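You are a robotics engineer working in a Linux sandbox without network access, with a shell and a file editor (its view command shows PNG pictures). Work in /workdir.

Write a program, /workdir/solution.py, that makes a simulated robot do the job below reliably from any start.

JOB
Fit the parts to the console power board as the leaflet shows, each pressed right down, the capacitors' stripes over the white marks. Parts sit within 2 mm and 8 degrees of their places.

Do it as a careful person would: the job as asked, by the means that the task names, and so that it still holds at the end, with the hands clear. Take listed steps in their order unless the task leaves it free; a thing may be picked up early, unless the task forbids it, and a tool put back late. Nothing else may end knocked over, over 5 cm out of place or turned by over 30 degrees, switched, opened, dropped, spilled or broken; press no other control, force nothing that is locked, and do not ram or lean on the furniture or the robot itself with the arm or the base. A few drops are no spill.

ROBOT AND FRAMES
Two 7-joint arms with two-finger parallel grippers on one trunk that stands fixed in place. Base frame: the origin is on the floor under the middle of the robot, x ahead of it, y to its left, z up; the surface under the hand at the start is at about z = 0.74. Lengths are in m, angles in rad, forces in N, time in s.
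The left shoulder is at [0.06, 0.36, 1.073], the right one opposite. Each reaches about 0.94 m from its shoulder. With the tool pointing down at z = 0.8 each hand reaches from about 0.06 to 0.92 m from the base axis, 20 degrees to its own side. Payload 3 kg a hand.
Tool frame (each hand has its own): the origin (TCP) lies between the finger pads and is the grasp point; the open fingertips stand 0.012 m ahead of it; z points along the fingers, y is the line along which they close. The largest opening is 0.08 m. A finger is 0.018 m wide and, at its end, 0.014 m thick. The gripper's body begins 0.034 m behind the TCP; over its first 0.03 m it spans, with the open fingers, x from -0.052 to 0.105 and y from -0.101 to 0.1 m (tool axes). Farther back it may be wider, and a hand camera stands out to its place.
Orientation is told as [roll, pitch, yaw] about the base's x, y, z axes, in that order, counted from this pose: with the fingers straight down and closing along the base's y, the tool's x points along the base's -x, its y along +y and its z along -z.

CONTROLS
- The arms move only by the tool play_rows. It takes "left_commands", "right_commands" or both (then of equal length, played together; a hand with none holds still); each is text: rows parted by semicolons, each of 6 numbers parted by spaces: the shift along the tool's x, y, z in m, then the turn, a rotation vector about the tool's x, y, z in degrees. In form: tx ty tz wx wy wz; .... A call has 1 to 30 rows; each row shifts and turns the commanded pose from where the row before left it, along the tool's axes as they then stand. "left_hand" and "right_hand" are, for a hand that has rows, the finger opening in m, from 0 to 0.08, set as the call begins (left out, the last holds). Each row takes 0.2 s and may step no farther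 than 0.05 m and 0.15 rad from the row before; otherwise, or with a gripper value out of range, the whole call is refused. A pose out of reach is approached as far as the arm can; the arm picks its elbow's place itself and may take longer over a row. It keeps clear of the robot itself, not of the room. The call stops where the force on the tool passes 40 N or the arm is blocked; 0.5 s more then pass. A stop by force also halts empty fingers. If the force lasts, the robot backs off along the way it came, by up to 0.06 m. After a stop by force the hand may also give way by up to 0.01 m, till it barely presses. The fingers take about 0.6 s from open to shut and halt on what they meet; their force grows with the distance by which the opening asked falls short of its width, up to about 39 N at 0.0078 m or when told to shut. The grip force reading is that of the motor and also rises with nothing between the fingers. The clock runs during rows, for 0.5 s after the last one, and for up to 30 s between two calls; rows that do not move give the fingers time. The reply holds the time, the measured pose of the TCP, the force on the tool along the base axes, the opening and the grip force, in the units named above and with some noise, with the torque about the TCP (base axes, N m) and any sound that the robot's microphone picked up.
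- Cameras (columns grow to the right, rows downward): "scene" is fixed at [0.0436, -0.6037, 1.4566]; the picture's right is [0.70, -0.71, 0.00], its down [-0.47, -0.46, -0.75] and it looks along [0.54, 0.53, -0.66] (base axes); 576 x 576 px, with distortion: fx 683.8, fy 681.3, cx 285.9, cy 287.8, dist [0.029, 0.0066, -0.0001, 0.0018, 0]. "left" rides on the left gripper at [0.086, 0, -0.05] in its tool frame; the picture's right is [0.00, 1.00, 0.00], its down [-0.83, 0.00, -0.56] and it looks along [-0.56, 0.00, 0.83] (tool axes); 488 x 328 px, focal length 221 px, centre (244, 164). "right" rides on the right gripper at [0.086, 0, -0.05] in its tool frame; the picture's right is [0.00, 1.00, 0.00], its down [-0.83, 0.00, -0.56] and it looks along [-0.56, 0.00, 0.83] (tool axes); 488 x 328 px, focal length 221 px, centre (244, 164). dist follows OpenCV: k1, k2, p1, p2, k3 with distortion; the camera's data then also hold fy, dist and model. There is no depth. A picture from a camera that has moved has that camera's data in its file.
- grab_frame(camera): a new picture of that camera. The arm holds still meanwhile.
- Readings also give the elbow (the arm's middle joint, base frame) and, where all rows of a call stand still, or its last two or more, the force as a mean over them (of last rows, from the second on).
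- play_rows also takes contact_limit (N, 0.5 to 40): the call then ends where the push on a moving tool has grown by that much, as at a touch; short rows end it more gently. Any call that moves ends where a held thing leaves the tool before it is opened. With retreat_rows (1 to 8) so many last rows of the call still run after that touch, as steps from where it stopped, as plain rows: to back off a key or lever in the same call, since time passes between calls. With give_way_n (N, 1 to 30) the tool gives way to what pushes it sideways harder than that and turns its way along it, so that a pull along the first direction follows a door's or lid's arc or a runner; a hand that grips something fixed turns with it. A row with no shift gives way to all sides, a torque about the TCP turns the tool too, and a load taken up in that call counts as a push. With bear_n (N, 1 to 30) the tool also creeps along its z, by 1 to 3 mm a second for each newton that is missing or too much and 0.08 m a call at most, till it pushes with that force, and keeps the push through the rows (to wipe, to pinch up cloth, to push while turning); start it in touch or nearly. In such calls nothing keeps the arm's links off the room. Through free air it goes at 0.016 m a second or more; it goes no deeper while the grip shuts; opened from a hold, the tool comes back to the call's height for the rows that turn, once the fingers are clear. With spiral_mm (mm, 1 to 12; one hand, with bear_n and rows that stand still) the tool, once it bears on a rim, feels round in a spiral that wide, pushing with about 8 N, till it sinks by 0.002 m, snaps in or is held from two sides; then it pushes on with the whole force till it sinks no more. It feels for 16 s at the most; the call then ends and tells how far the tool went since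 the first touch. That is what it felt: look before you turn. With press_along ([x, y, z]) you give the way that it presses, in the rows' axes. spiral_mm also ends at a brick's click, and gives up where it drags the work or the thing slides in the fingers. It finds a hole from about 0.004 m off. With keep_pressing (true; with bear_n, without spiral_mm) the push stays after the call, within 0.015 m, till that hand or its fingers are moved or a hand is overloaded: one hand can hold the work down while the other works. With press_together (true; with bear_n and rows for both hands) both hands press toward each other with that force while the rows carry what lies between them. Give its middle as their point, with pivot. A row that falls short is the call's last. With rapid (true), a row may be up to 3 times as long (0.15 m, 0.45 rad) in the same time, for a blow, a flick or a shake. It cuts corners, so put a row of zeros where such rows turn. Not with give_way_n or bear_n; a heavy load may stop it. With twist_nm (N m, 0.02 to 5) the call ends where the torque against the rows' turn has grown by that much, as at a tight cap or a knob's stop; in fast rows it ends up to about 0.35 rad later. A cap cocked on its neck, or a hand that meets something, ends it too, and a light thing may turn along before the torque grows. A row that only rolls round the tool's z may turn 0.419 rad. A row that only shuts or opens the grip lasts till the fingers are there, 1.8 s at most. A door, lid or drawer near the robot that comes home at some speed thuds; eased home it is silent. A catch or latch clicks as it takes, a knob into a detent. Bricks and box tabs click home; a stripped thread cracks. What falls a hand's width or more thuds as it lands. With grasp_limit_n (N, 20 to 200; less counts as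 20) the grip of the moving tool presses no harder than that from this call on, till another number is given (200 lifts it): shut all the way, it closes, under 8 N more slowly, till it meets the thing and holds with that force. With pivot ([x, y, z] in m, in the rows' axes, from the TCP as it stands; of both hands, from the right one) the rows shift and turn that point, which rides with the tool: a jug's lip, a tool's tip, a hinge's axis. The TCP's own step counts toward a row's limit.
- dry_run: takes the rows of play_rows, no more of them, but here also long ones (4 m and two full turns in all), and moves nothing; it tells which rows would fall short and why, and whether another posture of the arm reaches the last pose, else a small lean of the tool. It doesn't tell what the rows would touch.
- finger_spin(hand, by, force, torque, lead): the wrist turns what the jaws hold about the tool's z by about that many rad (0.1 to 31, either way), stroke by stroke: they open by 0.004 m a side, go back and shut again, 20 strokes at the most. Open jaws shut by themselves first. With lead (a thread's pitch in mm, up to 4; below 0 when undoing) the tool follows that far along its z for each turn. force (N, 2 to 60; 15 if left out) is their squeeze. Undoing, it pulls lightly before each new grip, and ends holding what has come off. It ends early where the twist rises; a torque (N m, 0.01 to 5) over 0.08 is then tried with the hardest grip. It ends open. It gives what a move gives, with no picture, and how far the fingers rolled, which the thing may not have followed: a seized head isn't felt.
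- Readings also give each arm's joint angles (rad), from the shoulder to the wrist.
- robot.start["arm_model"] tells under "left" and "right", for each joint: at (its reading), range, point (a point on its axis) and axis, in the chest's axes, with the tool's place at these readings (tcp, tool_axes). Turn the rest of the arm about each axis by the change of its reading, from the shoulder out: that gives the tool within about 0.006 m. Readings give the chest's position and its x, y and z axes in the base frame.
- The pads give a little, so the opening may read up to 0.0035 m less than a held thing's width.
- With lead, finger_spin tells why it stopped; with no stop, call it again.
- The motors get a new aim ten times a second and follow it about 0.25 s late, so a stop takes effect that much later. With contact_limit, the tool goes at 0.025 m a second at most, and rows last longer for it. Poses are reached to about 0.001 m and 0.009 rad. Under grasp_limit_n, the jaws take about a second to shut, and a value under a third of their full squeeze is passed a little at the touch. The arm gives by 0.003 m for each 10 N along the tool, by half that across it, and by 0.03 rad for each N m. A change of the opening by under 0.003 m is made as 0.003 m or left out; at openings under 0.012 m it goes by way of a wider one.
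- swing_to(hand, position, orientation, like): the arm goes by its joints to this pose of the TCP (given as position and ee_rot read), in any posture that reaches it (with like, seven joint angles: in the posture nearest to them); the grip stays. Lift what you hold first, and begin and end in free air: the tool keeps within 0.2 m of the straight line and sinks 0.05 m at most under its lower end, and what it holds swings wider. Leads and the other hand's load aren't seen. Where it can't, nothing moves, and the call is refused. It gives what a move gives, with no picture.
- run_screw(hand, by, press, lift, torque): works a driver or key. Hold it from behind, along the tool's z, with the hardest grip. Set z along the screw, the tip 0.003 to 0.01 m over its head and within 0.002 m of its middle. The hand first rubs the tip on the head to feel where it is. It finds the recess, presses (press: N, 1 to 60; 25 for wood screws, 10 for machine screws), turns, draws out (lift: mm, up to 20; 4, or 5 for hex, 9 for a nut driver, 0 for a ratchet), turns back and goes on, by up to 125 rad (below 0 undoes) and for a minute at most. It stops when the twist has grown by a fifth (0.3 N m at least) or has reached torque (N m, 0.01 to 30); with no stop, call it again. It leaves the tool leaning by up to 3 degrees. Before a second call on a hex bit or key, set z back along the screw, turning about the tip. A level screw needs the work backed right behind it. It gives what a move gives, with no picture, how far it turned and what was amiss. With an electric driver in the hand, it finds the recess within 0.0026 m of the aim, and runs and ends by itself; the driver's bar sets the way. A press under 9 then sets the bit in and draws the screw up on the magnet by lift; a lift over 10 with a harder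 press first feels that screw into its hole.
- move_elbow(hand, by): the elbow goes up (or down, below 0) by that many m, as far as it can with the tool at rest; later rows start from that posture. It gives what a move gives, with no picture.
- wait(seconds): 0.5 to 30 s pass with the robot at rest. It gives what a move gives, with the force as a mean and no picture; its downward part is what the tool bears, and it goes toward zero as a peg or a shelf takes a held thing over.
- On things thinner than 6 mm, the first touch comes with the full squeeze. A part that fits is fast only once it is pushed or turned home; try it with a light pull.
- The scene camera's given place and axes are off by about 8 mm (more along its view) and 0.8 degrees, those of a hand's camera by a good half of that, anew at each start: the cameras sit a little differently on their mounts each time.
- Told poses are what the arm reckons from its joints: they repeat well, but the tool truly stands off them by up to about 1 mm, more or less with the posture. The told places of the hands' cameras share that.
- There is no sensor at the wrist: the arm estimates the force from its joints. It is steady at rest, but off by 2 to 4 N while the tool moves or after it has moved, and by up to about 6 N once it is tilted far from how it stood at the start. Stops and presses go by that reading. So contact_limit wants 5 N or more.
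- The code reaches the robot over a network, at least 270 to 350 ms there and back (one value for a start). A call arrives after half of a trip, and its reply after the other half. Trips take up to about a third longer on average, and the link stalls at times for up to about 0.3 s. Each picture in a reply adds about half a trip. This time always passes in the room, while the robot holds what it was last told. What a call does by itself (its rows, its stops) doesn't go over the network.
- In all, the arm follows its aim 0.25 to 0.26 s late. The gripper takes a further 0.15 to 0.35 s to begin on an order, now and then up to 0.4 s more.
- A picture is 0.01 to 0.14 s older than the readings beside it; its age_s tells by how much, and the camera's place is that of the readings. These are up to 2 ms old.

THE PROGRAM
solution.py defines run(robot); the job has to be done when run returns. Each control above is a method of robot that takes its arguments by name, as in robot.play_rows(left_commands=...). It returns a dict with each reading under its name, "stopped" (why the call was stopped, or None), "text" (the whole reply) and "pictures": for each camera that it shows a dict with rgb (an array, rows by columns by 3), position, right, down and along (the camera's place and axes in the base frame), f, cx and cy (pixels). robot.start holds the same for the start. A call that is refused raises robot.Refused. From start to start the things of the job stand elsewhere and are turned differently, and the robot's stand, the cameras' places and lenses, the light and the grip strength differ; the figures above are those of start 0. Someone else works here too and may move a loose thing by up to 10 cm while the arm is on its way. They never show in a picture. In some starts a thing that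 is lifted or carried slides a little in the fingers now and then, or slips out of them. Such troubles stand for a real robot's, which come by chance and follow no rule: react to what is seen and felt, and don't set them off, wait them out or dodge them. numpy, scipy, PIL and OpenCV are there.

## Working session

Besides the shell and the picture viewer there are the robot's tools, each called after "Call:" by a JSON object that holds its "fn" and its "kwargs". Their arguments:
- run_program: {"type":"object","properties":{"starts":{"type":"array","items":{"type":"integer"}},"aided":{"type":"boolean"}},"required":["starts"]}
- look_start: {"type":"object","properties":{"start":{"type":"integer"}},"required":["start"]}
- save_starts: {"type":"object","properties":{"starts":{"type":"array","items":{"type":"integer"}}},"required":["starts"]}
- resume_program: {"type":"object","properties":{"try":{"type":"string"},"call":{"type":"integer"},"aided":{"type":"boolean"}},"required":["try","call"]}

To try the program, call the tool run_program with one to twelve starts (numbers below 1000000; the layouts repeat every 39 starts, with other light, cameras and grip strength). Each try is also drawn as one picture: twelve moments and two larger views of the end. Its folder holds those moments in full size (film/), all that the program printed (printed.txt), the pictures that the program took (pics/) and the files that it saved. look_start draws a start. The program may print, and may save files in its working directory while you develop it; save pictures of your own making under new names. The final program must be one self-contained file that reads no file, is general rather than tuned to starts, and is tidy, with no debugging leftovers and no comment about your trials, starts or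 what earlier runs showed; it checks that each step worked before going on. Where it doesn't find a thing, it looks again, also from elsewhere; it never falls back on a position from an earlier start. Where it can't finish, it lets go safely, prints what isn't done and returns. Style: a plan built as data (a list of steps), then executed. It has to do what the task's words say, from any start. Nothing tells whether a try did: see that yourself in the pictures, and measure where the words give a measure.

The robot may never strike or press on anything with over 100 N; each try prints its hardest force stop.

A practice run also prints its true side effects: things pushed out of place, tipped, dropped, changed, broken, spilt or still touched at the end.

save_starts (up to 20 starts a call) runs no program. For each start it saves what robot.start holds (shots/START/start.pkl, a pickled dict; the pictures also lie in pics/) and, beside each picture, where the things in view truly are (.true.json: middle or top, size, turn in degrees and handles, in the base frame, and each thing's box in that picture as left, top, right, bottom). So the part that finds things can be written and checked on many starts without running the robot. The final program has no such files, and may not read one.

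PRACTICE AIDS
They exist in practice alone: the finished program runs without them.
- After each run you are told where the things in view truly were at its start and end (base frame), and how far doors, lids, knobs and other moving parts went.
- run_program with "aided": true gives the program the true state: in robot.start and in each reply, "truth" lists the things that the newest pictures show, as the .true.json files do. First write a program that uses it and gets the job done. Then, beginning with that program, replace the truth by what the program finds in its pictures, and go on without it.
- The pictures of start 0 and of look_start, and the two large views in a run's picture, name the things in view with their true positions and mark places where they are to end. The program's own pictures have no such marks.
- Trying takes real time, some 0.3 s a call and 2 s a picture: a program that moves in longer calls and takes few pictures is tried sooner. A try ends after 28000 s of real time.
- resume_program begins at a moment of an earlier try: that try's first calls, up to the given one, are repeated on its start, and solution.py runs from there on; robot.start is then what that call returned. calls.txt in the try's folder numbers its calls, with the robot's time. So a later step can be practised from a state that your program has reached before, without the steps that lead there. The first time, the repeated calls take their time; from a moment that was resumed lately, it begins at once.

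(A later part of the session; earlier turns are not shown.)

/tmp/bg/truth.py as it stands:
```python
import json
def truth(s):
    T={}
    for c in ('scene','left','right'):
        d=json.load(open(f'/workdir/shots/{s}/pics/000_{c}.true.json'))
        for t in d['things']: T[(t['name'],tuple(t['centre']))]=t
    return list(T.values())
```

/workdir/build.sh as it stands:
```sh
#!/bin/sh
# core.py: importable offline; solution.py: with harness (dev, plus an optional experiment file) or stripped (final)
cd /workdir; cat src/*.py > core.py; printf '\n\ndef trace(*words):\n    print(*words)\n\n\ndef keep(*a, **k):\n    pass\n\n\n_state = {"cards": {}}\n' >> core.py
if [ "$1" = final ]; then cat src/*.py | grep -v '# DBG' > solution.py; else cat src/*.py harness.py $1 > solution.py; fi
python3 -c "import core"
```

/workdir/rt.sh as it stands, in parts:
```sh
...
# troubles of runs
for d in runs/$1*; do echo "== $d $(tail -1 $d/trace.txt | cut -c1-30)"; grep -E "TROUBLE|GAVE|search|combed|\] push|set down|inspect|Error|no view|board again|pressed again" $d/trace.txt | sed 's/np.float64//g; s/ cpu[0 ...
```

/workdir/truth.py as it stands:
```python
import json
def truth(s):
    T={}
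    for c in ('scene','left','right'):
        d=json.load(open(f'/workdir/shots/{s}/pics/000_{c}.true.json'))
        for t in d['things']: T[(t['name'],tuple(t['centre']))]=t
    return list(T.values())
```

Call:
{"fn": "run_program", "kwargs": {"starts": [7], "aided": true}}

```text
start 7: the program ran to its end; ended at 13 s after 8 calls; force stops 0; side effects: none; picture: runs/018_start7/film.png
truly, at the start (base frame, m): mains connector middle [0.554, 0.011, 0.757], turned 7.0 degrees; disc varistor middle [0.565, 0.23, 0.763], turned -90.0 degrees; film capacitor middle [0.788, -0.221, 0.75], turned -166.0 degrees; copper choke middle [0.484, 0.252, 0.758], turned 63.0 degrees; bridge rectifier middle [0.565, -0.15, 0.763], turned 90.0 degrees; large capacitor middle [0.644, 0.181, 0.772], turned 21.0 degrees; large capacitor middle [0.692, -0.268, 0.759], turned 129.0 degrees; transistor heat sink middle [0.469, -0.11, 0.755], turned -112.0 degrees; transformer middle [0.507, 0.099, 0.765], turned 41.0 degrees; small capacitor middle [0.748, 0.289, 0.756], turned 136.0 degrees; small capacitor middle [0.754, -0.177, 0.756], turned -45.0 degrees; small capacitor middle [0.523, 0.158, 0.756], turned -64.0 degrees; output connector middle [0.537, -0.24, 0.755], turned -93.0 degrees; green job tray middle [0.625, 0.01, 0.767], turned -90.0 degrees; console power board middle [0.665, 0.01, 0.757], turned -90.0 degrees; leaflet middle [0.88, 0.01, 0.873], turned -90.0 degrees
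truly, at the end (base frame, m): mains connector middle [0.554, 0.011, 0.757], turned 7.0 degrees; disc varistor middle [0.565, 0.23, 0.763], turned -90.0 degrees; film capacitor middle [0.788, -0.221, 0.75], turned -166.0 degrees; copper choke middle [0.484, 0.252, 0.758], turned 63.0 degrees; bridge rectifier middle [0.565, -0.15, 0.763], turned 90.0 degrees; large capacitor middle [0.644, 0.181, 0.772], turned 21.0 degrees; large capacitor middle [0.692, -0.268, 0.759], turned 129.0 degrees; transistor heat sink middle [0.469, -0.11, 0.755], turned -112.0 degrees; transformer middle [0.507, 0.099, 0.765], turned 41.0 degrees; small capacitor middle [0.748, 0.289, 0.756], turned 136.0 degrees; small capacitor middle [0.754, -0.177, 0.756], turned -45.0 degrees; small capacitor middle [0.523, 0.158, 0.756], turned -64.0 degrees; output connector middle [0.537, -0.24, 0.755], turned -93.0 degrees; leaflet middle [0.88, 0.01, 0.873], turned -90.0 degrees; console power board middle [0.665, 0.01, 0.757], turned -90.0 degrees; green job tray middle [0.625, 0.01, 0.767], turned -90.0 degrees
```

```bash
cd /workdir && python3 -c "
import cv2,glob,numpy as np
f=sorted(glob.glob('runs/018_start7/leaf_*.png'))
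g=lambda x:(255*(cv2.imread(x)[70:270,110:380]/255.)**.7).astype(np.uint8)
cv2.imwrite('v/a.png',np.vstack([cv2.resize(g(x),None,fx=3.6,fy=3.6,interpolation=cv2.INTER_CUBIC) for x in (f[0],f[2])]))"
```

```text
(no output)
```

View /workdir/v/a.png

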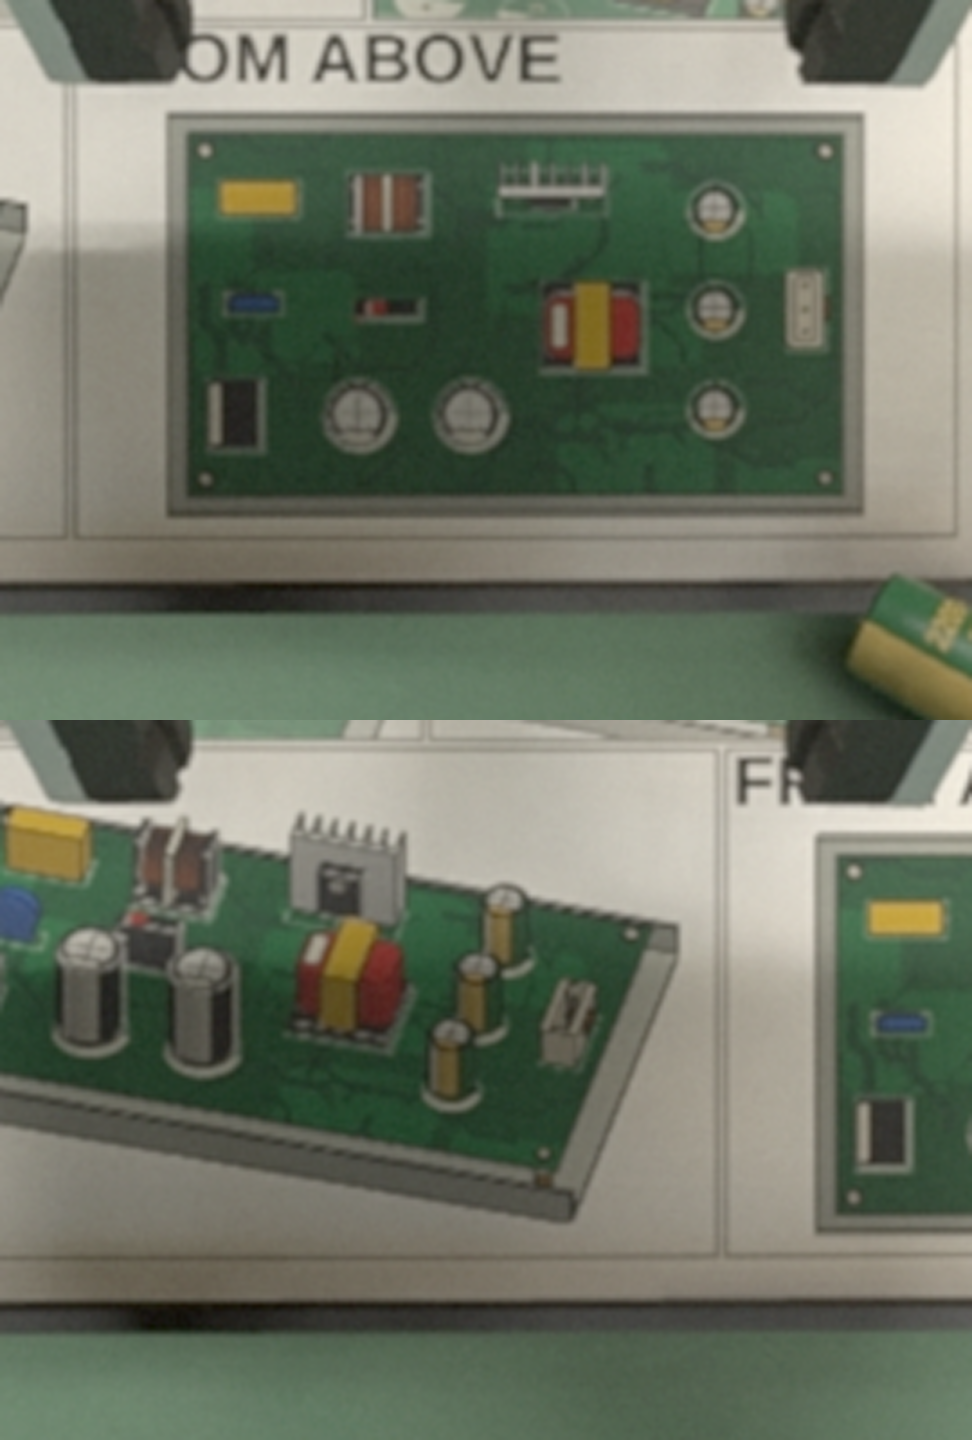

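```bash
cd /workdir && ./build.sh && export OMP_NUM_THREADS=1 OPENBLAS_NUM_THREADS=1; (python3 mock.py 5 "drop=0.02,slide=0.03,shove=0.002,deaf=0.05,seed=1" > /tmp/m5.txt 2>&1 &  python3 mock.py 14 "drop=0.02,slide=0.03,shove=0.002,deaf=0.05,seed=1" > /tmp/m14.txt 2>&1; wait); tail -n 3 /tmp/m5.txt /tmp/m14.txt | cut -c1-300; cat mt.sh; for n in 5 14; do grep -E "TROUBLE|GAVE|clear away|  or |\] push" mk/$n.txt | sed 's/np.float64//g; s/array//g' | cut -c1-150 | head -24; done
```

```text
==> /tmp/m5.txt <==
5 fitted 13 calls 692 time 1176 cpu 136 MB 240 {'SLIDE': 1, 'DROP': 1, 'SHOVE': 1}

==> /tmp/m14.txt <==
14 fitted 13 calls 812 time 1371 cpu 177 MB 268 {'SHOVE': 2, 'SLIDE': 1}
#!/bin/sh
# compact mock trace: troubles and mock events
grep -E "MOCK [A-Z]|MOCK (rel|touch|bad|pushed)|TROUBLE|GAVE|FITTED|search|combed|push|set down|inspect|Error|File|no view|board again" mk/$1.txt | cut -c1-${2:-150}
[92 126s cpu19] TROUBLE the part sits otherwise in the fingers than was planned
[180 276s cpu27] TROUBLE the part slipped out of the right hand
[282 436s cpu39]   or 6.9 (True, ((-165.00000000000003), ([ 0.07, -0.25,  0.  ])), (0.033), (0.047))
[282 436s cpu42] push left [-4.56 19.47  0.  ] ((-166.81465718320132), ([ 0., -0.,  0.])) 0.0
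[354 568s cpu51] TROUBLE the pins did not find their holes
[491 817s cpu83]   or 7.7 (False, ((-58.39294985567267), ([ 0.04, -0.1 ,  0.  ])), (0.016), (0.022))
[491 817s cpu91] push left [-26.16  42.61   0.  ] ((-148.4509554792423), ([ 0.14, -0.22,  0.  ])) 0.08
[505 846s cpu94] TROUBLE the part is not where it was
[512 862s cpu99]   or 7.3 (False, ((-59.077555698484986), ([-0.14, -0.2 ,  0.  ])), (0.016), (0.03))
[75 89s cpu19]   or 7.7 (True, ((4.040343262499409e-15), ([-0.  , -0.26,  0.  ])), (0.021), (0.031))
[83 103s cpu22] TROUBLE the fingers did not meet the part
[89 115s cpu24]   or 9.1 (True, ((2.0155831999875574e-15), ([-0.  , -0.26,  0.  ])), (0.021), (0.031))
[97 127s cpu26] TROUBLE the fingers did not meet the part
[103 140s cpu28]   or 9.7 (True, ((-1.931638301944015e-15), ([ 0.  , -0.26,  0.  ])), (0.021), (0.031))
[113 160s cpu30] TROUBLE the fingers did not meet the part
[121 177s cpu33]   or 10.4 (True, ((-14.999999999999993), ([-0.07, -0.25,  0.  ])), (0.026), (0.032))
[129 190s cpu36] TROUBLE the fingers did not meet the part
[135 198s cpu37]   or 10.6 (True, ((14.999999999999993), ([ 0.07, -0.25,  0.  ])), (0.026), (0.036))
[143 212s cpu40] TROUBLE the fingers did not meet the part
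[149 224s cpu42]   or 11.6 (True, ((-14.999999999999996), ([-0.07, -0.25,  0.  ])), (0.026), (0.032))
[159 243s cpu45] TROUBLE the fingers did not meet the part
[167 261s cpu47]   or 12.0 (True, ((14.999999999999986), ([ 0.07, -0.25,  0.  ])), (0.026), (0.04))
[175 276s cpu49] TROUBLE the fingers did not meet the part
[181 289s cpu51]   or 12.4 (True, ((-14.999999999999996), ([-0.07, -0.25,  0.  ])), (0.026), (0.032))
[189 301s cpu53] TROUBLE the fingers did not meet the part
[195 309s cpu55]   or 13.3 (True, ((14.999999999999986), ([ 0.07, -0.25,  0.  ])), (0.026), (0.036))
[203 323s cpu58] TROUBLE the fingers did not meet the part
[209 336s cpu60]   or 13.6 (True, ((-14.99999999999999), ([-0.07, -0.25,  0.  ])), (0.026), (0.032))
[219 355s cpu62] TROUBLE the fingers did not meet the part
[227 372s cpu64]   or 13.9 (True, ((15.000000000000014), ([ 0.07, -0.25,  0.  ])), (0.026), (0.04))
[237 392s cpu67] TROUBLE the fingers did not meet the part
[245 410s cpu69]   or 14.3 (True, ((-15.000000000000018), ([-0.07, -0.25,  0.  ])), (0.026), (0.032))
[253 422s cpu72] TROUBLE the fingers did not meet the part
```

Call:
{"fn": "run_program", "kwargs": {"starts": [0,1,6,7,14,17,18,19,22,24,27,37], "aided": true}}

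```text
start 0: the program ran to its end; ended at 1331 s after 725 calls; force stops 0; side effects: none; picture: runs/019_start0/film.png
truly, at the start (base frame, m): mains connector middle [0.357, 0.137, 0.751], turned 155.0 degrees; disc varistor middle [0.465, 0.13, 0.763], turned -90.0 degrees; film capacitor middle [0.605, -0.31, 0.763], turned 0.0 degrees; copper choke middle [0.456, -0.165, 0.758], turned 140.0 degrees; bridge rectifier middle [0.465, -0.25, 0.763], turned 90.0 degrees; large capacitor middle [0.486, 0.325, 0.751], turned -43.0 degrees; large capacitor middle [0.509, -0.299, 0.759], turned 2.0 degrees; transistor heat sink middle [0.39, -0.058, 0.756], turned -94.0 degrees; transformer middle [0.508, -0.404, 0.765], turned -136.0 degrees; small capacitor middle [0.725, 0.157, 0.748], turned 175.0 degrees; small capacitor middle [0.654, -0.251, 0.756], turned -84.0 degrees; small capacitor middle [0.49, 0.05, 0.756], turned 175.0 degrees; output connector middle [0.414, -0.286, 0.755], turned -73.0 degrees; leaflet middle [0.78, -0.09, 0.873], turned -90.0 degrees; console power board middle [0.565, -0.09, 0.757], turned -90.0 degrees; green job tray middle [0.525, -0.09, 0.767], turned -90.0 degrees
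truly, at the end (base frame, m): mains connector middle [0.531, 0.006, 0.771], turned -90.0 degrees; disc varistor middle [0.569, 0.0, 0.772], turned -90.0 degrees; film capacitor middle [0.605, -0.002, 0.772], turned 90.0 degrees; copper choke middle [0.603, -0.046, 0.775], turned -90.0 degrees; bridge rectifier middle [0.567, -0.046, 0.772], turned -90.0 degrees; large capacitor middle [0.532, -0.036, 0.781], turned -90.0 degrees; large capacitor middle [0.531, -0.074, 0.781], turned -90.0 degrees; transistor heat sink middle [0.609, -0.102, 0.778], turned -90.0 degrees; transformer middle [0.561, -0.116, 0.777], turned -90.0 degrees; small capacitor middle [0.533, -0.158, 0.775], turned -90.0 degrees; small capacitor middle [0.567, -0.158, 0.775], turned -90.0 degrees; small capacitor middle [0.601, -0.158, 0.775], turned -90.0 degrees; output connector middle [0.567, -0.19, 0.769], turned -90.0 degrees; white parts box inner wall middle [0.472, -0.8, 0.741], turned to 0.0 degrees (shut 90.0, open 0.0); console power board middle [0.565, -0.09, 0.757], turned -90.0 degrees; green job tray middle [0.525, -0.09, 0.767], turned -90.0 degrees
truly, parts that move: white parts box inner wall turns from 90 (shut) to 0 (open) degrees: 0 at the start, 0 to 0 on the way, 0 at the end

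start 1: the program ran to its end; ended at 1407 s after 750 calls; force stops 0; side effects: none; picture: runs/019_start1/film.png
truly, at the start (base frame, m): mains connector middle [0.356, 0.172, 0.751], turned 176.0 degrees; disc varistor middle [0.465, 0.23, 0.763], turned -90.0 degrees; film capacitor middle [0.656, -0.219, 0.753], turned 146.0 degrees; copper choke middle [0.432, 0.057, 0.758], turned 20.0 degrees; bridge rectifier middle [0.465, -0.15, 0.763], turned 90.0 degrees; large capacitor middle [0.494, 0.165, 0.759], turned -5.0 degrees; large capacitor middle [0.567, -0.292, 0.759], turned -56.0 degrees; transistor heat sink middle [0.393, 0.224, 0.756], turned 156.0 degrees; transformer middle [0.396, -0.173, 0.765], turned -141.0 degrees; small capacitor middle [0.604, 0.202, 0.756], turned -87.0 degrees; small capacitor middle [0.605, -0.18, 0.756], turned 15.0 degrees; small capacitor middle [0.461, 0.123, 0.756], turned 53.0 degrees; output connector middle [0.457, -0.298, 0.755], turned -161.0 degrees; console power board middle [0.565, 0.01, 0.757], turned -90.0 degrees; green job tray middle [0.525, 0.01, 0.767], turned -90.0 degrees; leaflet middle [0.78, 0.01, 0.873], turned -90.0 degrees
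truly, at the end (base frame, m): mains connector middle [0.532, 0.107, 0.771], turned -90.0 degrees; disc varistor middle [0.57, 0.1, 0.772], turned -90.0 degrees; film capacitor middle [0.606, 0.098, 0.772], turned -90.0 degrees; copper choke middle [0.604, 0.054, 0.775], turned -90.0 degrees; bridge rectifier middle [0.568, 0.055, 0.772], turned -90.0 degrees; large capacitor middle [0.531, 0.026, 0.781], turned -90.0 degrees; large capacitor middle [0.532, 0.065, 0.781], turned -90.0 degrees; transistor heat sink middle [0.609, -0.002, 0.778], turned -90.0 degrees; transformer middle [0.561, -0.015, 0.777], turned -90.0 degrees; small capacitor middle [0.533, -0.057, 0.775], turned -90.0 degrees; small capacitor middle [0.602, -0.058, 0.775], turned -90.0 degrees; small capacitor middle [0.567, -0.057, 0.775], turned -90.0 degrees; output connector middle [0.567, -0.089, 0.77], turned -90.0 degrees; white parts box inner wall middle [0.472, -0.699, 0.741], turned to 0.0 degrees (shut 90.0, open 0.0); white parts box wall top middle [0.472, -0.725, 0.741], turned to -0.0 degrees (shut 90.0, open 0.0); white parts box front wall middle [0.472, -0.751, 0.741], turned to -0.0 degrees (shut 90.0, open 0.0)
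truly, parts that move: white parts box inner wall turns from 90 (shut) to 0 (open) degrees: 0 at the start, 0 to 0 on the way, 0 at the end; white parts box wall top turns from 90 (shut) to 0 (open) degrees: -0 at the start, -0 to -0 on the way, -0 at the end; white parts box front wall turns from 90 (shut) to 0 (open) degrees: -0 at the start, -0 to -0 on the way, -0 at the end

start 6: the program ran to its end; ended at 1303 s after 657 calls; force stops 0; side effects: none; picture: runs/019_start6/film.png
truly, at the start (base frame, m): mains connector middle [0.593, 0.309, 0.757], turned 64.0 degrees; disc varistor middle [0.565, 0.23, 0.763], turned -90.0 degrees; film capacitor middle [0.749, -0.188, 0.753], turned -83.0 degrees; copper choke middle [0.483, 0.275, 0.758], turned 6.0 degrees; bridge rectifier middle [0.565, -0.15, 0.763], turned 90.0 degrees; large capacitor middle [0.635, 0.23, 0.771], turned -90.0 degrees; large capacitor middle [0.642, -0.298, 0.759], turned -132.0 degrees; transistor heat sink middle [0.714, 0.337, 0.756], turned -112.0 degrees; transformer middle [0.513, 0.112, 0.765], turned 165.0 degrees; small capacitor middle [0.705, 0.23, 0.766], turned 90.0 degrees; small capacitor middle [0.705, -0.15, 0.766], turned -90.0 degrees; small capacitor middle [0.458, 0.114, 0.748], turned 170.0 degrees; output connector middle [0.52, -0.182, 0.755], turned -120.0 degrees; console power board middle [0.665, 0.01, 0.757], turned -90.0 degrees; green job tray middle [0.625, 0.01, 0.767], turned -90.0 degrees; leaflet middle [0.88, 0.01, 0.873], turned -90.0 degrees
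truly, at the end (base frame, m): mains connector middle [0.631, 0.106, 0.77], turned -90.0 degrees; disc varistor middle [0.669, 0.1, 0.772], turned 90.0 degrees; film capacitor middle [0.705, 0.098, 0.772], turned -90.0 degrees; copper choke middle [0.703, 0.054, 0.775], turned -90.0 degrees; bridge rectifier middle [0.667, 0.054, 0.772], turned -90.0 degrees; large capacitor middle [0.631, 0.064, 0.78], turned -90.0 degrees; large capacitor middle [0.632, 0.026, 0.781], turned -90.0 degrees; transistor heat sink middle [0.71, -0.002, 0.779], turned -90.0 degrees; transformer middle [0.661, -0.016, 0.777], turned -90.0 degrees; small capacitor middle [0.702, -0.058, 0.775], turned -90.0 degrees; small capacitor middle [0.667, -0.058, 0.775], turned -90.0 degrees; small capacitor middle [0.633, -0.058, 0.775], turned -90.0 degrees; output connector middle [0.667, -0.09, 0.77], turned -90.0 degrees; white parts box inner wall middle [0.572, -0.699, 0.741], turned to 0.0 degrees (shut 90.0, open 0.0); white parts box wall top middle [0.572, -0.725, 0.741], turned to -0.0 degrees (shut 90.0, open 0.0); white parts box right front ear middle [0.463, -0.748, 0.741], turned to -0.0 degrees (shut 90.0, open 0.0)
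truly, parts that move: white parts box inner wall turns from 90 (shut) to 0 (open) degrees: 0 at the start, 0 to 0 on the way, 0 at the end; white parts box wall top turns from 90 (shut) to 0 (open) degrees: -0 at the start, -0 to -0 on the way, -0 at the end; white parts box right front ear turns from 90 (shut) to 0 (open) degrees: -0 at the start, -0 to -0 on the way, -0 at the end

start 7: the program ran to its end; ended at 1814 s after 883 calls; force stops 0; side effects: none; picture: runs/019_start7/film.png
truly, at the start (base frame, m): mains connector middle [0.554, 0.011, 0.757], turned 7.0 degrees; disc varistor middle [0.565, 0.23, 0.763], turned -90.0 degrees; film capacitor middle [0.788, -0.221, 0.75], turned -166.0 degrees; copper choke middle [0.484, 0.252, 0.758], turned 63.0 degrees; bridge rectifier middle [0.565, -0.15, 0.763], turned 90.0 degrees; large capacitor middle [0.644, 0.181, 0.772], turned 21.0 degrees; large capacitor middle [0.692, -0.268, 0.759], turned 129.0 degrees; transistor heat sink middle [0.469, -0.11, 0.755], turned -112.0 degrees; transformer middle [0.507, 0.099, 0.765], turned 41.0 degrees; small capacitor middle [0.748, 0.289, 0.756], turned 136.0 degrees; small capacitor middle [0.754, -0.177, 0.756], turned -45.0 degrees; small capacitor middle [0.523, 0.158, 0.756], turned -64.0 degrees; output connector middle [0.537, -0.24, 0.755], turned -93.0 degrees; green job tray middle [0.625, 0.01, 0.767], turned -90.0 degrees; console power board middle [0.665, 0.01, 0.757], turned -90.0 degrees; leaflet middle [0.88, 0.01, 0.873], turned -90.0 degrees
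truly, at the end (base frame, m): mains connector middle [0.63, 0.106, 0.771], turned -90.0 degrees; disc varistor middle [0.668, 0.1, 0.772], turned -90.0 degrees; film capacitor middle [0.704, 0.098, 0.772], turned -90.0 degrees; copper choke middle [0.702, 0.054, 0.775], turned -90.0 degrees; bridge rectifier middle [0.666, 0.055, 0.772], turned -90.0 degrees; large capacitor middle [0.63, 0.064, 0.781], turned -90.0 degrees; large capacitor middle [0.63, 0.026, 0.781], turned -90.0 degrees; transistor heat sink middle [0.708, -0.002, 0.779], turned -90.0 degrees; transformer middle [0.66, -0.016, 0.777], turned -90.0 degrees; small capacitor middle [0.632, -0.058, 0.775], turned -90.0 degrees; small capacitor middle [0.701, -0.058, 0.775], turned -90.0 degrees; small capacitor middle [0.666, -0.058, 0.775], turned -90.0 degrees; output connector middle [0.666, -0.09, 0.769], turned -90.0 degrees; white parts box inner wall middle [0.572, -0.7, 0.741], turned to 0.0 degrees (shut 90.0, open 0.0); white parts box wall top middle [0.572, -0.725, 0.741], turned to -0.0 degrees (shut 90.0, open 0.0); white parts box right front ear middle [0.463, -0.749, 0.741], turned to -0.0 degrees (shut 90.0, open 0.0)
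truly, parts that move: white parts box inner wall turns from 90 (shut) to 0 (open) degrees: 0 at the start, 0 to 0 on the way, 0 at the end; white parts box right front ear turns from 90 (shut) to 0 (open) degrees: -0 at the start, -0 to -0 on the way, -0 at the end; white parts box front wall turns from 90 (shut) to 0 (open) degrees: -0 at the start, -0 to -0 on the way, -0 at the end; white parts box wall top turns from 90 (shut) to 0 (open) degrees: -0 at the start, -0 to -0 on the way, -0 at the end

start 14: the program ran to its end; ended at 1235 s after 679 calls; force stops 0; side effects: none; picture: runs/019_start14/film.png
truly, at the start (base frame, m): mains connector middle [0.592, 0.265, 0.752], turned 82.0 degrees; disc varistor middle [0.465, 0.13, 0.763], turned -90.0 degrees; film capacitor middle [0.632, -0.317, 0.753], turned 71.0 degrees; copper choke middle [0.385, 0.162, 0.758], turned 178.0 degrees; bridge rectifier middle [0.465, -0.25, 0.763], turned 90.0 degrees; large capacitor middle [0.495, 0.209, 0.759], turned -70.0 degrees; large capacitor middle [0.508, -0.314, 0.759], turned -179.0 degrees; transistor heat sink middle [0.427, 0.057, 0.756], turned 122.0 degrees; transformer middle [0.395, -0.291, 0.765], turned -64.0 degrees; small capacitor middle [0.605, 0.13, 0.766], turned 90.0 degrees; small capacitor middle [0.651, -0.253, 0.756], turned -52.0 degrees; small capacitor middle [0.363, 0.109, 0.751], turned 150.0 degrees; output connector middle [0.655, -0.209, 0.755], turned 4.0 degrees; console power board middle [0.565, -0.09, 0.757], turned -90.0 degrees; green job tray middle [0.525, -0.09, 0.767], turned -90.0 degrees; leaflet middle [0.78, -0.09, 0.873], turned -90.0 degrees
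truly, at the end (base frame, m): mains connector middle [0.531, 0.006, 0.771], turned -90.0 degrees; disc varistor middle [0.569, 0.0, 0.773], turned -90.0 degrees; film capacitor middle [0.605, -0.002, 0.772], turned -90.0 degrees; copper choke middle [0.603, -0.046, 0.775], turned -90.0 degrees; bridge rectifier middle [0.567, -0.046, 0.772], turned -90.0 degrees; large capacitor middle [0.531, -0.036, 0.781], turned -90.0 degrees; large capacitor middle [0.531, -0.074, 0.781], turned -90.0 degrees; transistor heat sink middle [0.609, -0.102, 0.779], turned -90.0 degrees; transformer middle [0.561, -0.116, 0.777], turned -90.0 degrees; small capacitor middle [0.567, -0.158, 0.775], turned -90.0 degrees; small capacitor middle [0.601, -0.158, 0.775], turned -90.0 degrees; small capacitor middle [0.533, -0.158, 0.775], turned -90.0 degrees; output connector middle [0.567, -0.19, 0.769], turned -90.0 degrees; white parts box inner wall middle [0.472, -0.8, 0.741], turned to 0.0 degrees (shut 90.0, open 0.0); console power board middle [0.565, -0.09, 0.757], turned -90.0 degrees
truly, parts that move: white parts box inner wall turns from 90 (shut) to 0 (open) degrees: 0 at the start, 0 to 0 on the way, 0 at the end

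start 17: the program ran to its end; ended at 1735 s after 890 calls; force stops 0; side effects: none; picture: runs/019_start17/film.png
truly, at the start (base frame, m): mains connector middle [0.531, 0.361, 0.749], turned -101.0 degrees; disc varistor middle [0.365, 0.23, 0.763], turned -90.0 degrees; film capacitor middle [0.554, -0.267, 0.753], turned 43.0 degrees; copper choke middle [0.423, 0.317, 0.758], turned 122.0 degrees; bridge rectifier middle [0.365, -0.15, 0.763], turned 90.0 degrees; large capacitor middle [0.382, 0.193, 0.759], turned -144.0 degrees; large capacitor middle [0.423, -0.265, 0.759], turned -87.0 degrees; transistor heat sink middle [0.268, 0.047, 0.754], turned -175.0 degrees; transformer middle [0.37, -0.305, 0.765], turned -81.0 degrees; small capacitor middle [0.54, 0.201, 0.756], turned 168.0 degrees; small capacitor middle [0.487, -0.173, 0.756], turned 12.0 degrees; small capacitor middle [0.36, 0.065, 0.756], turned 51.0 degrees; output connector middle [0.349, -0.253, 0.755], turned 3.0 degrees; leaflet middle [0.68, 0.01, 0.873], turned -90.0 degrees; console power board middle [0.465, 0.01, 0.757], turned -90.0 degrees; green job tray middle [0.425, 0.01, 0.767], turned -90.0 degrees
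truly, at the end (base frame, m): mains connector middle [0.431, 0.106, 0.771], turned -91.0 degrees; disc varistor middle [0.468, 0.1, 0.772], turned -91.0 degrees; film capacitor middle [0.504, 0.097, 0.772], turned -91.0 degrees; copper choke middle [0.502, 0.054, 0.775], turned -91.0 degrees; bridge rectifier middle [0.466, 0.054, 0.772], turned -91.0 degrees; large capacitor middle [0.43, 0.026, 0.781], turned -91.0 degrees; large capacitor middle [0.43, 0.064, 0.78], turned -91.0 degrees; transistor heat sink middle [0.508, -0.002, 0.779], turned -91.0 degrees; transformer middle [0.46, -0.016, 0.777], turned -91.0 degrees; small capacitor middle [0.431, -0.058, 0.775], turned -91.0 degrees; small capacitor middle [0.5, -0.058, 0.776], turned -91.0 degrees; small capacitor middle [0.465, -0.058, 0.775], turned -91.0 degrees; output connector middle [0.465, -0.09, 0.77], turned -91.0 degrees; white parts box inner wall middle [0.372, -0.7, 0.741], turned to 0.0 degrees (shut 90.0, open 0.0); white parts box left front ear middle [0.481, -0.749, 0.741], turned to -0.0 degrees (shut 90.0, open 0.0); white parts box wall top middle [0.372, -0.725, 0.741], turned to -0.0 degrees (shut 90.0, open 0.0)
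truly, parts that move: white parts box inner wall turns from 90 (shut) to 0 (open) degrees: 0 at the start, 0 to 0 on the way, 0 at the end; white parts box left front ear turns from 90 (shut) to 0 (open) degrees: -0 at the start, -0 to -0 on the way, -0 at the end; white parts box front wall turns from 90 (shut) to 0 (open) degrees: -0 at the start, -0 to -0 on the way, -0 at the end; white parts box wall top turns from 90 (shut) to 0 (open) degrees: -0 at the start, -0 to -0 on the way, -0 at the end

start 18: the program ran to its end; ended at 2004 s after 1050 calls; force stops 0; side effects: none; picture: runs/019_start18/film.png
truly, at the start (base frame, m): mains connector middle [0.605, 0.176, 0.757], turned 1.0 degrees; disc varistor middle [0.415, 0.23, 0.763], turned -90.0 degrees; film capacitor middle [0.604, -0.294, 0.753], turned -64.0 degrees; copper choke middle [0.372, 0.171, 0.758], turned 36.0 degrees; bridge rectifier middle [0.415, -0.15, 0.763], turned 90.0 degrees; large capacitor middle [0.531, 0.223, 0.759], turned -178.0 degrees; large capacitor middle [0.45, -0.232, 0.759], turned -166.0 degrees; transistor heat sink middle [0.45, 0.353, 0.753], turned 175.0 degrees; transformer middle [0.371, -0.257, 0.765], turned -163.0 degrees; small capacitor middle [0.584, 0.218, 0.756], turned 77.0 degrees; small capacitor middle [0.606, -0.161, 0.756], turned -137.0 degrees; small capacitor middle [0.415, 0.17, 0.766], turned 180.0 degrees; output connector middle [0.374, 0.088, 0.755], turned 111.0 degrees; leaflet middle [0.73, 0.01, 0.873], turned -90.0 degrees; console power board middle [0.515, 0.01, 0.757], turned -90.0 degrees; green job tray middle [0.475, 0.01, 0.767], turned -90.0 degrees
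truly, at the end (base frame, m): mains connector middle [0.481, 0.106, 0.771], turned -90.0 degrees; disc varistor middle [0.52, 0.1, 0.772], turned -90.0 degrees; film capacitor middle [0.556, 0.099, 0.772], turned -90.0 degrees; copper choke middle [0.554, 0.054, 0.775], turned -90.0 degrees; bridge rectifier middle [0.518, 0.054, 0.772], turned -90.0 degrees; large capacitor middle [0.53, 0.223, 0.759], turned -176.0 degrees; large capacitor middle [0.449, -0.232, 0.759], turned -170.0 degrees; transistor heat sink middle [0.45, 0.354, 0.753], turned 176.0 degrees; transformer middle [0.512, -0.016, 0.777], turned -90.0 degrees; small capacitor middle [0.484, -0.058, 0.775], turned -90.0 degrees; small capacitor middle [0.553, -0.058, 0.776], turned -90.0 degrees; small capacitor middle [0.518, -0.058, 0.775], turned -90.0 degrees; output connector middle [0.518, -0.09, 0.77], turned -90.0 degrees; console power board middle [0.516, 0.01, 0.757], turned -90.0 degrees; green job tray middle [0.475, 0.01, 0.767], turned -90.0 degrees; leaflet middle [0.73, 0.01, 0.873], turned -90.0 degrees
truly, parts that move: white parts box inner wall turns from 90 (shut) to 0 (open) degrees: 0 at the start, 0 to 0 on the way, 0 at the end; white parts box wall top turns from 90 (shut) to 0 (open) degrees: -0 at the start, -0 to -0 on the way, -0 at the end; white parts box left front ear turns from 90 (shut) to 0 (open) degrees: -0 at the start, -0 to -0 on the way, -0 at the end; white parts box right front ear turns from 90 (shut) to 0 (open) degrees: -0 at the start, -0 to -0 on the way, -0 at the end
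e "solution.py", line 2642, in call
    raise RuntimeError("call budget")
RuntimeError: call budget

start 19: the program ran to its end; ended at 1617 s after 801 calls; force stops 0; side effects: none; picture: runs/019_start19/film.png
truly, at the start (base frame, m): mains connector middle [0.532, 0.349, 0.754], turned 86.0 degrees; disc varistor middle [0.415, 0.23, 0.763], turned -90.0 degrees; film capacitor middle [0.581, -0.288, 0.753], turned -91.0 degrees; copper choke middle [0.482, 0.328, 0.758], turned 15.0 degrees; bridge rectifier middle [0.415, -0.15, 0.763], turned 90.0 degrees; large capacitor middle [0.433, 0.222, 0.759], turned 178.0 degrees; large capacitor middle [0.505, -0.246, 0.759], turned -33.0 degrees; transistor heat sink middle [0.349, 0.047, 0.756], turned -4.0 degrees; transformer middle [0.38, -0.004, 0.765], turned 128.0 degrees; small capacitor middle [0.515, 0.24, 0.756], turned 178.0 degrees; small capacitor middle [0.547, -0.171, 0.756], turned 75.0 degrees; small capacitor middle [0.399, 0.117, 0.756], turned 96.0 degrees; output connector middle [0.46, -0.164, 0.757], turned -179.0 degrees; leaflet middle [0.73, 0.01, 0.873], turned -90.0 degrees; console power board middle [0.515, 0.01, 0.757], turned -90.0 degrees; green job tray middle [0.475, 0.01, 0.767], turned -90.0 degrees
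truly, at the end (base frame, m): mains connector middle [0.48, 0.105, 0.771], turned -90.0 degrees; disc varistor middle [0.518, 0.099, 0.773], turned -90.0 degrees; film capacitor middle [0.554, 0.097, 0.772], turned -90.0 degrees; copper choke middle [0.552, 0.053, 0.775], turned -90.0 degrees; bridge rectifier middle [0.516, 0.053, 0.772], turned -90.0 degrees; large capacitor middle [0.481, 0.025, 0.781], turned -90.0 degrees; large capacitor middle [0.48, 0.063, 0.781], turned -90.0 degrees; transistor heat sink middle [0.559, -0.002, 0.779], turned -90.0 degrees; transformer middle [0.511, -0.017, 0.777], turned -90.0 degrees; small capacitor middle [0.483, -0.059, 0.775], turned -90.0 degrees; small capacitor middle [0.551, -0.059, 0.775], turned -90.0 degrees; small capacitor middle [0.516, -0.059, 0.775], turned -90.0 degrees; output connector middle [0.517, -0.091, 0.77], turned -90.0 degrees; white parts box inner wall middle [0.422, -0.7, 0.741], turned to 0.0 degrees (shut 90.0, open 0.0); white parts box wall top middle [0.422, -0.725, 0.741], turned to -0.0 degrees (shut 90.0, open 0.0); white parts box left front ear middle [0.531, -0.748, 0.741], turned to -0.0 degrees (shut 90.0, open 0.0)
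truly, parts that move: white parts box inner wall turns from 90 (shut) to 0 (open) degrees: 0 at the start, 0 to 0 on the way, 0 at the end; white parts box wall top turns from 90 (shut) to 0 (open) degrees: -0 at the start, -0 to -0 on the way, -0 at the end; white parts box left front ear turns from 90 (shut) to 0 (open) degrees: -0 at the start, -0 to -0 on the way, -0 at the end

start 22: the program ran to its end; ended at 1516 s after 798 calls; force stops 0; side effects: none; picture: runs/019_start22/film.png
truly, at the start (base frame, m): mains connector middle [0.578, 0.237, 0.757], turned 67.0 degrees; disc varistor middle [0.565, 0.13, 0.763], turned -90.0 degrees; film capacitor middle [0.694, -0.277, 0.756], turned -47.0 degrees; copper choke middle [0.515, 0.208, 0.758], turned -155.0 degrees; bridge rectifier middle [0.565, -0.25, 0.763], turned 90.0 degrees; large capacitor middle [0.592, 0.174, 0.759], turned -11.0 degrees; large capacitor middle [0.672, -0.328, 0.759], turned -37.0 degrees; transistor heat sink middle [0.475, -0.178, 0.756], turned 132.0 degrees; transformer middle [0.531, -0.082, 0.765], turned -96.0 degrees; small capacitor middle [0.756, 0.093, 0.756], turned -35.0 degrees; small capacitor middle [0.705, -0.25, 0.766], turned -90.0 degrees; small capacitor middle [0.5, 0.015, 0.756], turned -25.0 degrees; output connector middle [0.483, -0.305, 0.755], turned -38.0 degrees; console power board middle [0.665, -0.09, 0.757], turned -90.0 degrees; green job tray middle [0.625, -0.09, 0.767], turned -90.0 degrees; leaflet middle [0.88, -0.09, 0.873], turned -90.0 degrees
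truly, at the end (base frame, m): mains connector middle [0.632, 0.006, 0.771], turned -90.0 degrees; disc varistor middle [0.67, 0.0, 0.772], turned -90.0 degrees; film capacitor middle [0.706, -0.002, 0.772], turned -90.0 degrees; copper choke middle [0.704, -0.046, 0.775], turned -90.0 degrees; bridge rectifier middle [0.668, -0.045, 0.772], turned -90.0 degrees; large capacitor middle [0.631, -0.036, 0.781], turned -90.0 degrees; large capacitor middle [0.631, -0.074, 0.781], turned -90.0 degrees; transistor heat sink middle [0.71, -0.102, 0.779], turned -90.0 degrees; transformer middle [0.662, -0.116, 0.777], turned -90.0 degrees; small capacitor middle [0.634, -0.158, 0.775], turned -90.0 degrees; small capacitor middle [0.668, -0.158, 0.775], turned -90.0 degrees; small capacitor middle [0.702, -0.158, 0.775], turned -90.0 degrees; output connector middle [0.668, -0.19, 0.77], turned -90.0 degrees; white parts box inner wall middle [0.572, -0.799, 0.741], turned to 0.0 degrees (shut 90.0, open 0.0)
truly, parts that move: white parts box inner wall turns from 90 (shut) to 0 (open) degrees: 0 at the start, 0 to 0 on the way, 0 at the end

start 24: the program ran to its end; ended at 1478 s after 738 calls; force stops 0; side effects: none; picture: runs/019_start24/film.png
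truly, at the start (base frame, m): mains connector middle [0.536, 0.359, 0.749], turned 85.0 degrees; disc varistor middle [0.415, 0.23, 0.763], turned -90.0 degrees; film capacitor middle [0.532, -0.18, 0.753], turned -103.0 degrees; copper choke middle [0.622, 0.355, 0.753], turned -12.0 degrees; bridge rectifier middle [0.415, -0.15, 0.763], turned 90.0 degrees; large capacitor middle [0.456, 0.217, 0.759], turned -175.0 degrees; large capacitor middle [0.472, -0.184, 0.759], turned -90.0 degrees; transistor heat sink middle [0.503, 0.307, 0.756], turned 15.0 degrees; transformer middle [0.402, 0.006, 0.765], turned 58.0 degrees; small capacitor middle [0.648, 0.269, 0.748], turned 1.0 degrees; small capacitor middle [0.599, -0.159, 0.756], turned 140.0 degrees; small capacitor middle [0.415, 0.138, 0.756], turned -158.0 degrees; output connector middle [0.392, -0.096, 0.755], turned 70.0 degrees; console power board middle [0.515, 0.01, 0.757], turned -90.0 degrees; green job tray middle [0.475, 0.01, 0.767], turned -90.0 degrees; leaflet middle [0.73, 0.01, 0.873], turned -90.0 degrees
truly, at the end (base frame, m): mains connector middle [0.48, 0.104, 0.771], turned -90.0 degrees; disc varistor middle [0.518, 0.099, 0.772], turned -90.0 degrees; film capacitor middle [0.554, 0.097, 0.772], turned -90.0 degrees; copper choke middle [0.553, 0.053, 0.775], turned -90.0 degrees; bridge rectifier middle [0.517, 0.052, 0.772], turned -90.0 degrees; large capacitor middle [0.481, 0.024, 0.781], turned -90.0 degrees; large capacitor middle [0.48, 0.062, 0.781], turned -90.0 degrees; transistor heat sink middle [0.559, -0.003, 0.779], turned -90.0 degrees; transformer middle [0.511, -0.017, 0.777], turned -90.0 degrees; small capacitor middle [0.483, -0.06, 0.775], turned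 -90.0 degrees; small capacitor middle [0.551, -0.059, 0.775], turned -90.0 degrees; small capacitor middle [0.517, -0.059, 0.775], turned -90.0 degrees; output connector middle [0.517, -0.091, 0.769], turned -90.0 degrees; white parts box inner wall middle [0.422, -0.7, 0.741], turned to 0.0 degrees (shut 90.0, open 0.0); white parts box wall top middle [0.422, -0.725, 0.741], turned to -0.0 degrees (shut 90.0, open 0.0); white parts box left front ear middle [0.531, -0.748, 0.741], turned to -0.0 degrees (shut 90.0, open 0.0)
truly, parts that move: white parts box inner wall turns from 90 (shut) to 0 (open) degrees: 0 at the start, 0 to 0 on the way, 0 at the end; white parts box wall top turns from 90 (shut) to 0 (open) degrees: -0 at the start, -0 to -0 on the way, -0 at the end; white parts box left front ear turns from 90 (shut) to 0 (open) degrees: -0 at the start, -0 to -0 on the way, -0 at the end; white parts box front wall turns from 90 (shut) to 0 (open) degrees: -0 at the start, -0 to -0 on the way, -0 at the end

start 27: the program ran to its end; ended at 1493 s after 777 calls; force stops 0; side effects: none; picture: runs/019_start27/film.png
truly, at the start (base frame, m): mains connector middle [0.381, 0.185, 0.757], turned -163.0 degrees; disc varistor middle [0.365, 0.13, 0.763], turned -90.0 degrees; film capacitor middle [0.505, -0.282, 0.753], turned -179.0 degrees; copper choke middle [0.344, -0.045, 0.758], turned -109.0 degrees; bridge rectifier middle [0.365, -0.25, 0.763], turned 90.0 degrees; large capacitor middle [0.455, 0.237, 0.759], turned -46.0 degrees; large capacitor middle [0.461, -0.284, 0.759], turned -88.0 degrees; transistor heat sink middle [0.29, 0.088, 0.756], turned -134.0 degrees; transformer middle [0.541, -0.374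, 0.765], turned 126.0 degrees; small capacitor middle [0.543, 0.234, 0.756], turned -85.0 degrees; small capacitor middle [0.551, -0.259, 0.756], turned -113.0 degrees; small capacitor middle [0.413, 0.049, 0.757], turned -111.0 degrees; output connector middle [0.259, -0.184, 0.75], turned 168.0 degrees; leaflet middle [0.68, -0.09, 0.873], turned -90.0 degrees; console power board middle [0.465, -0.09, 0.757], turned -90.0 degrees; green job tray middle [0.425, -0.09, 0.767], turned -90.0 degrees
truly, at the end (base frame, m): mains connector middle [0.432, 0.005, 0.77], turned -90.0 degrees; disc varistor middle [0.47, 0.0, 0.772], turned -90.0 degrees; film capacitor middle [0.506, -0.002, 0.772], turned 90.0 degrees; copper choke middle [0.504, -0.046, 0.775], turned -90.0 degrees; bridge rectifier middle [0.468, -0.046, 0.772], turned -90.0 degrees; large capacitor middle [0.432, -0.037, 0.781], turned -90.0 degrees; large capacitor middle [0.432, -0.075, 0.781], turned -90.0 degrees; transistor heat sink middle [0.511, -0.102, 0.779], turned -90.0 degrees; transformer middle [0.463, -0.116, 0.777], turned -90.0 degrees; small capacitor middle [0.469, -0.158, 0.775], turned -90.0 degrees; small capacitor middle [0.504, -0.158, 0.775], turned -90.0 degrees; small capacitor middle [0.435, -0.159, 0.775], turned -90.0 degrees; output connector middle [0.469, -0.19, 0.77], turned -90.0 degrees; leaflet middle [0.68, -0.09, 0.873], turned -90.0 degrees; console power board middle [0.467, -0.09, 0.757], turned -90.0 degrees
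truly, parts that move: white parts box inner wall turns from 90 (shut) to 0 (open) degrees: 0 at the start, 0 to 0 on the way, 0 at the end

start 37: the program ran to its end; ended at 1496 s after 740 calls; force stops 0; side effects: none; picture: runs/019_start37/film.png
truly, at the start (base frame, m): mains connector middle [0.453, 0.185, 0.757], turned 104.0 degrees; disc varistor middle [0.415, 0.18, 0.763], turned -90.0 degrees; film capacitor middle [0.555, -0.26, 0.763], turned 0.0 degrees; copper choke middle [0.393, 0.01, 0.758], turned 89.0 degrees; bridge rectifier middle [0.415, -0.2, 0.763], turned 90.0 degrees; large capacitor middle [0.438, 0.238, 0.759], turned 27.0 degrees; large capacitor middle [0.477, -0.22, 0.772], turned -1.0 degrees; transistor heat sink middle [0.349, 0.207, 0.756], turned -55.0 degrees; transformer middle [0.412, 0.065, 0.765], turned 167.0 degrees; small capacitor middle [0.59, 0.305, 0.748], turned 88.0 degrees; small capacitor middle [0.602, -0.186, 0.756], turned -4.0 degrees; small capacitor middle [0.358, 0.161, 0.756], turned -4.0 degrees; output connector middle [0.311, -0.211, 0.748], turned 165.0 degrees; console power board middle [0.515, -0.04, 0.757], turned -90.0 degrees; leaflet middle [0.73, -0.04, 0.873], turned -90.0 degrees; green job tray middle [0.475, -0.04, 0.767], turned -90.0 degrees
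truly, at the end (base frame, m): mains connector middle [0.482, 0.055, 0.771], turned -89.0 degrees; disc varistor middle [0.521, 0.05, 0.772], turned -89.0 degrees; film capacitor middle [0.557, 0.048, 0.772], turned 91.0 degrees; copper choke middle [0.555, 0.004, 0.775], turned -89.0 degrees; bridge rectifier middle [0.519, 0.004, 0.772], turned -89.0 degrees; large capacitor middle [0.483, -0.025, 0.781], turned -89.0 degrees; large capacitor middle [0.483, 0.013, 0.781], turned -89.0 degrees; transistor heat sink middle [0.562, -0.052, 0.779], turned -89.0 degrees; transformer middle [0.514, -0.066, 0.777], turned -89.0 degrees; small capacitor middle [0.554, -0.108, 0.775], turned -89.0 degrees; small capacitor middle [0.486, -0.109, 0.775], turned -89.0 degrees; small capacitor middle [0.52, -0.108, 0.775], turned -89.0 degrees; output connector middle [0.52, -0.14, 0.769], turned -89.0 degrees; white parts box inner wall middle [0.422, -0.75, 0.741], turned to 0.0 degrees (shut 90.0, open 0.0); door lever middle [0.872, 0.662, 1.021], turned to -0.0 degrees (shut 0.0, open 40.0); white parts box wall top middle [0.422, -0.775, 0.741], turned to -0.0 degrees (shut 90.0, open 0.0)
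truly, parts that move: door lever turns from 0 (shut) to 40 (open) degrees: -0 at the start, -0 to -0 on the way, -0 at the end; white parts box inner wall turns from 90 (shut) to 0 (open) degrees: 0 at the start, 0 to 0 on the way, 0 at the end; white parts box front wall turns from 90 (shut) to 0 (open) degrees: -0 at the start, -0 to -0 on the way, -0 at the end; white parts box wall top turns from 90 (shut) to 0 (open) degrees: -0 at the start, -0 to -0 on the way, -0 at the end
```

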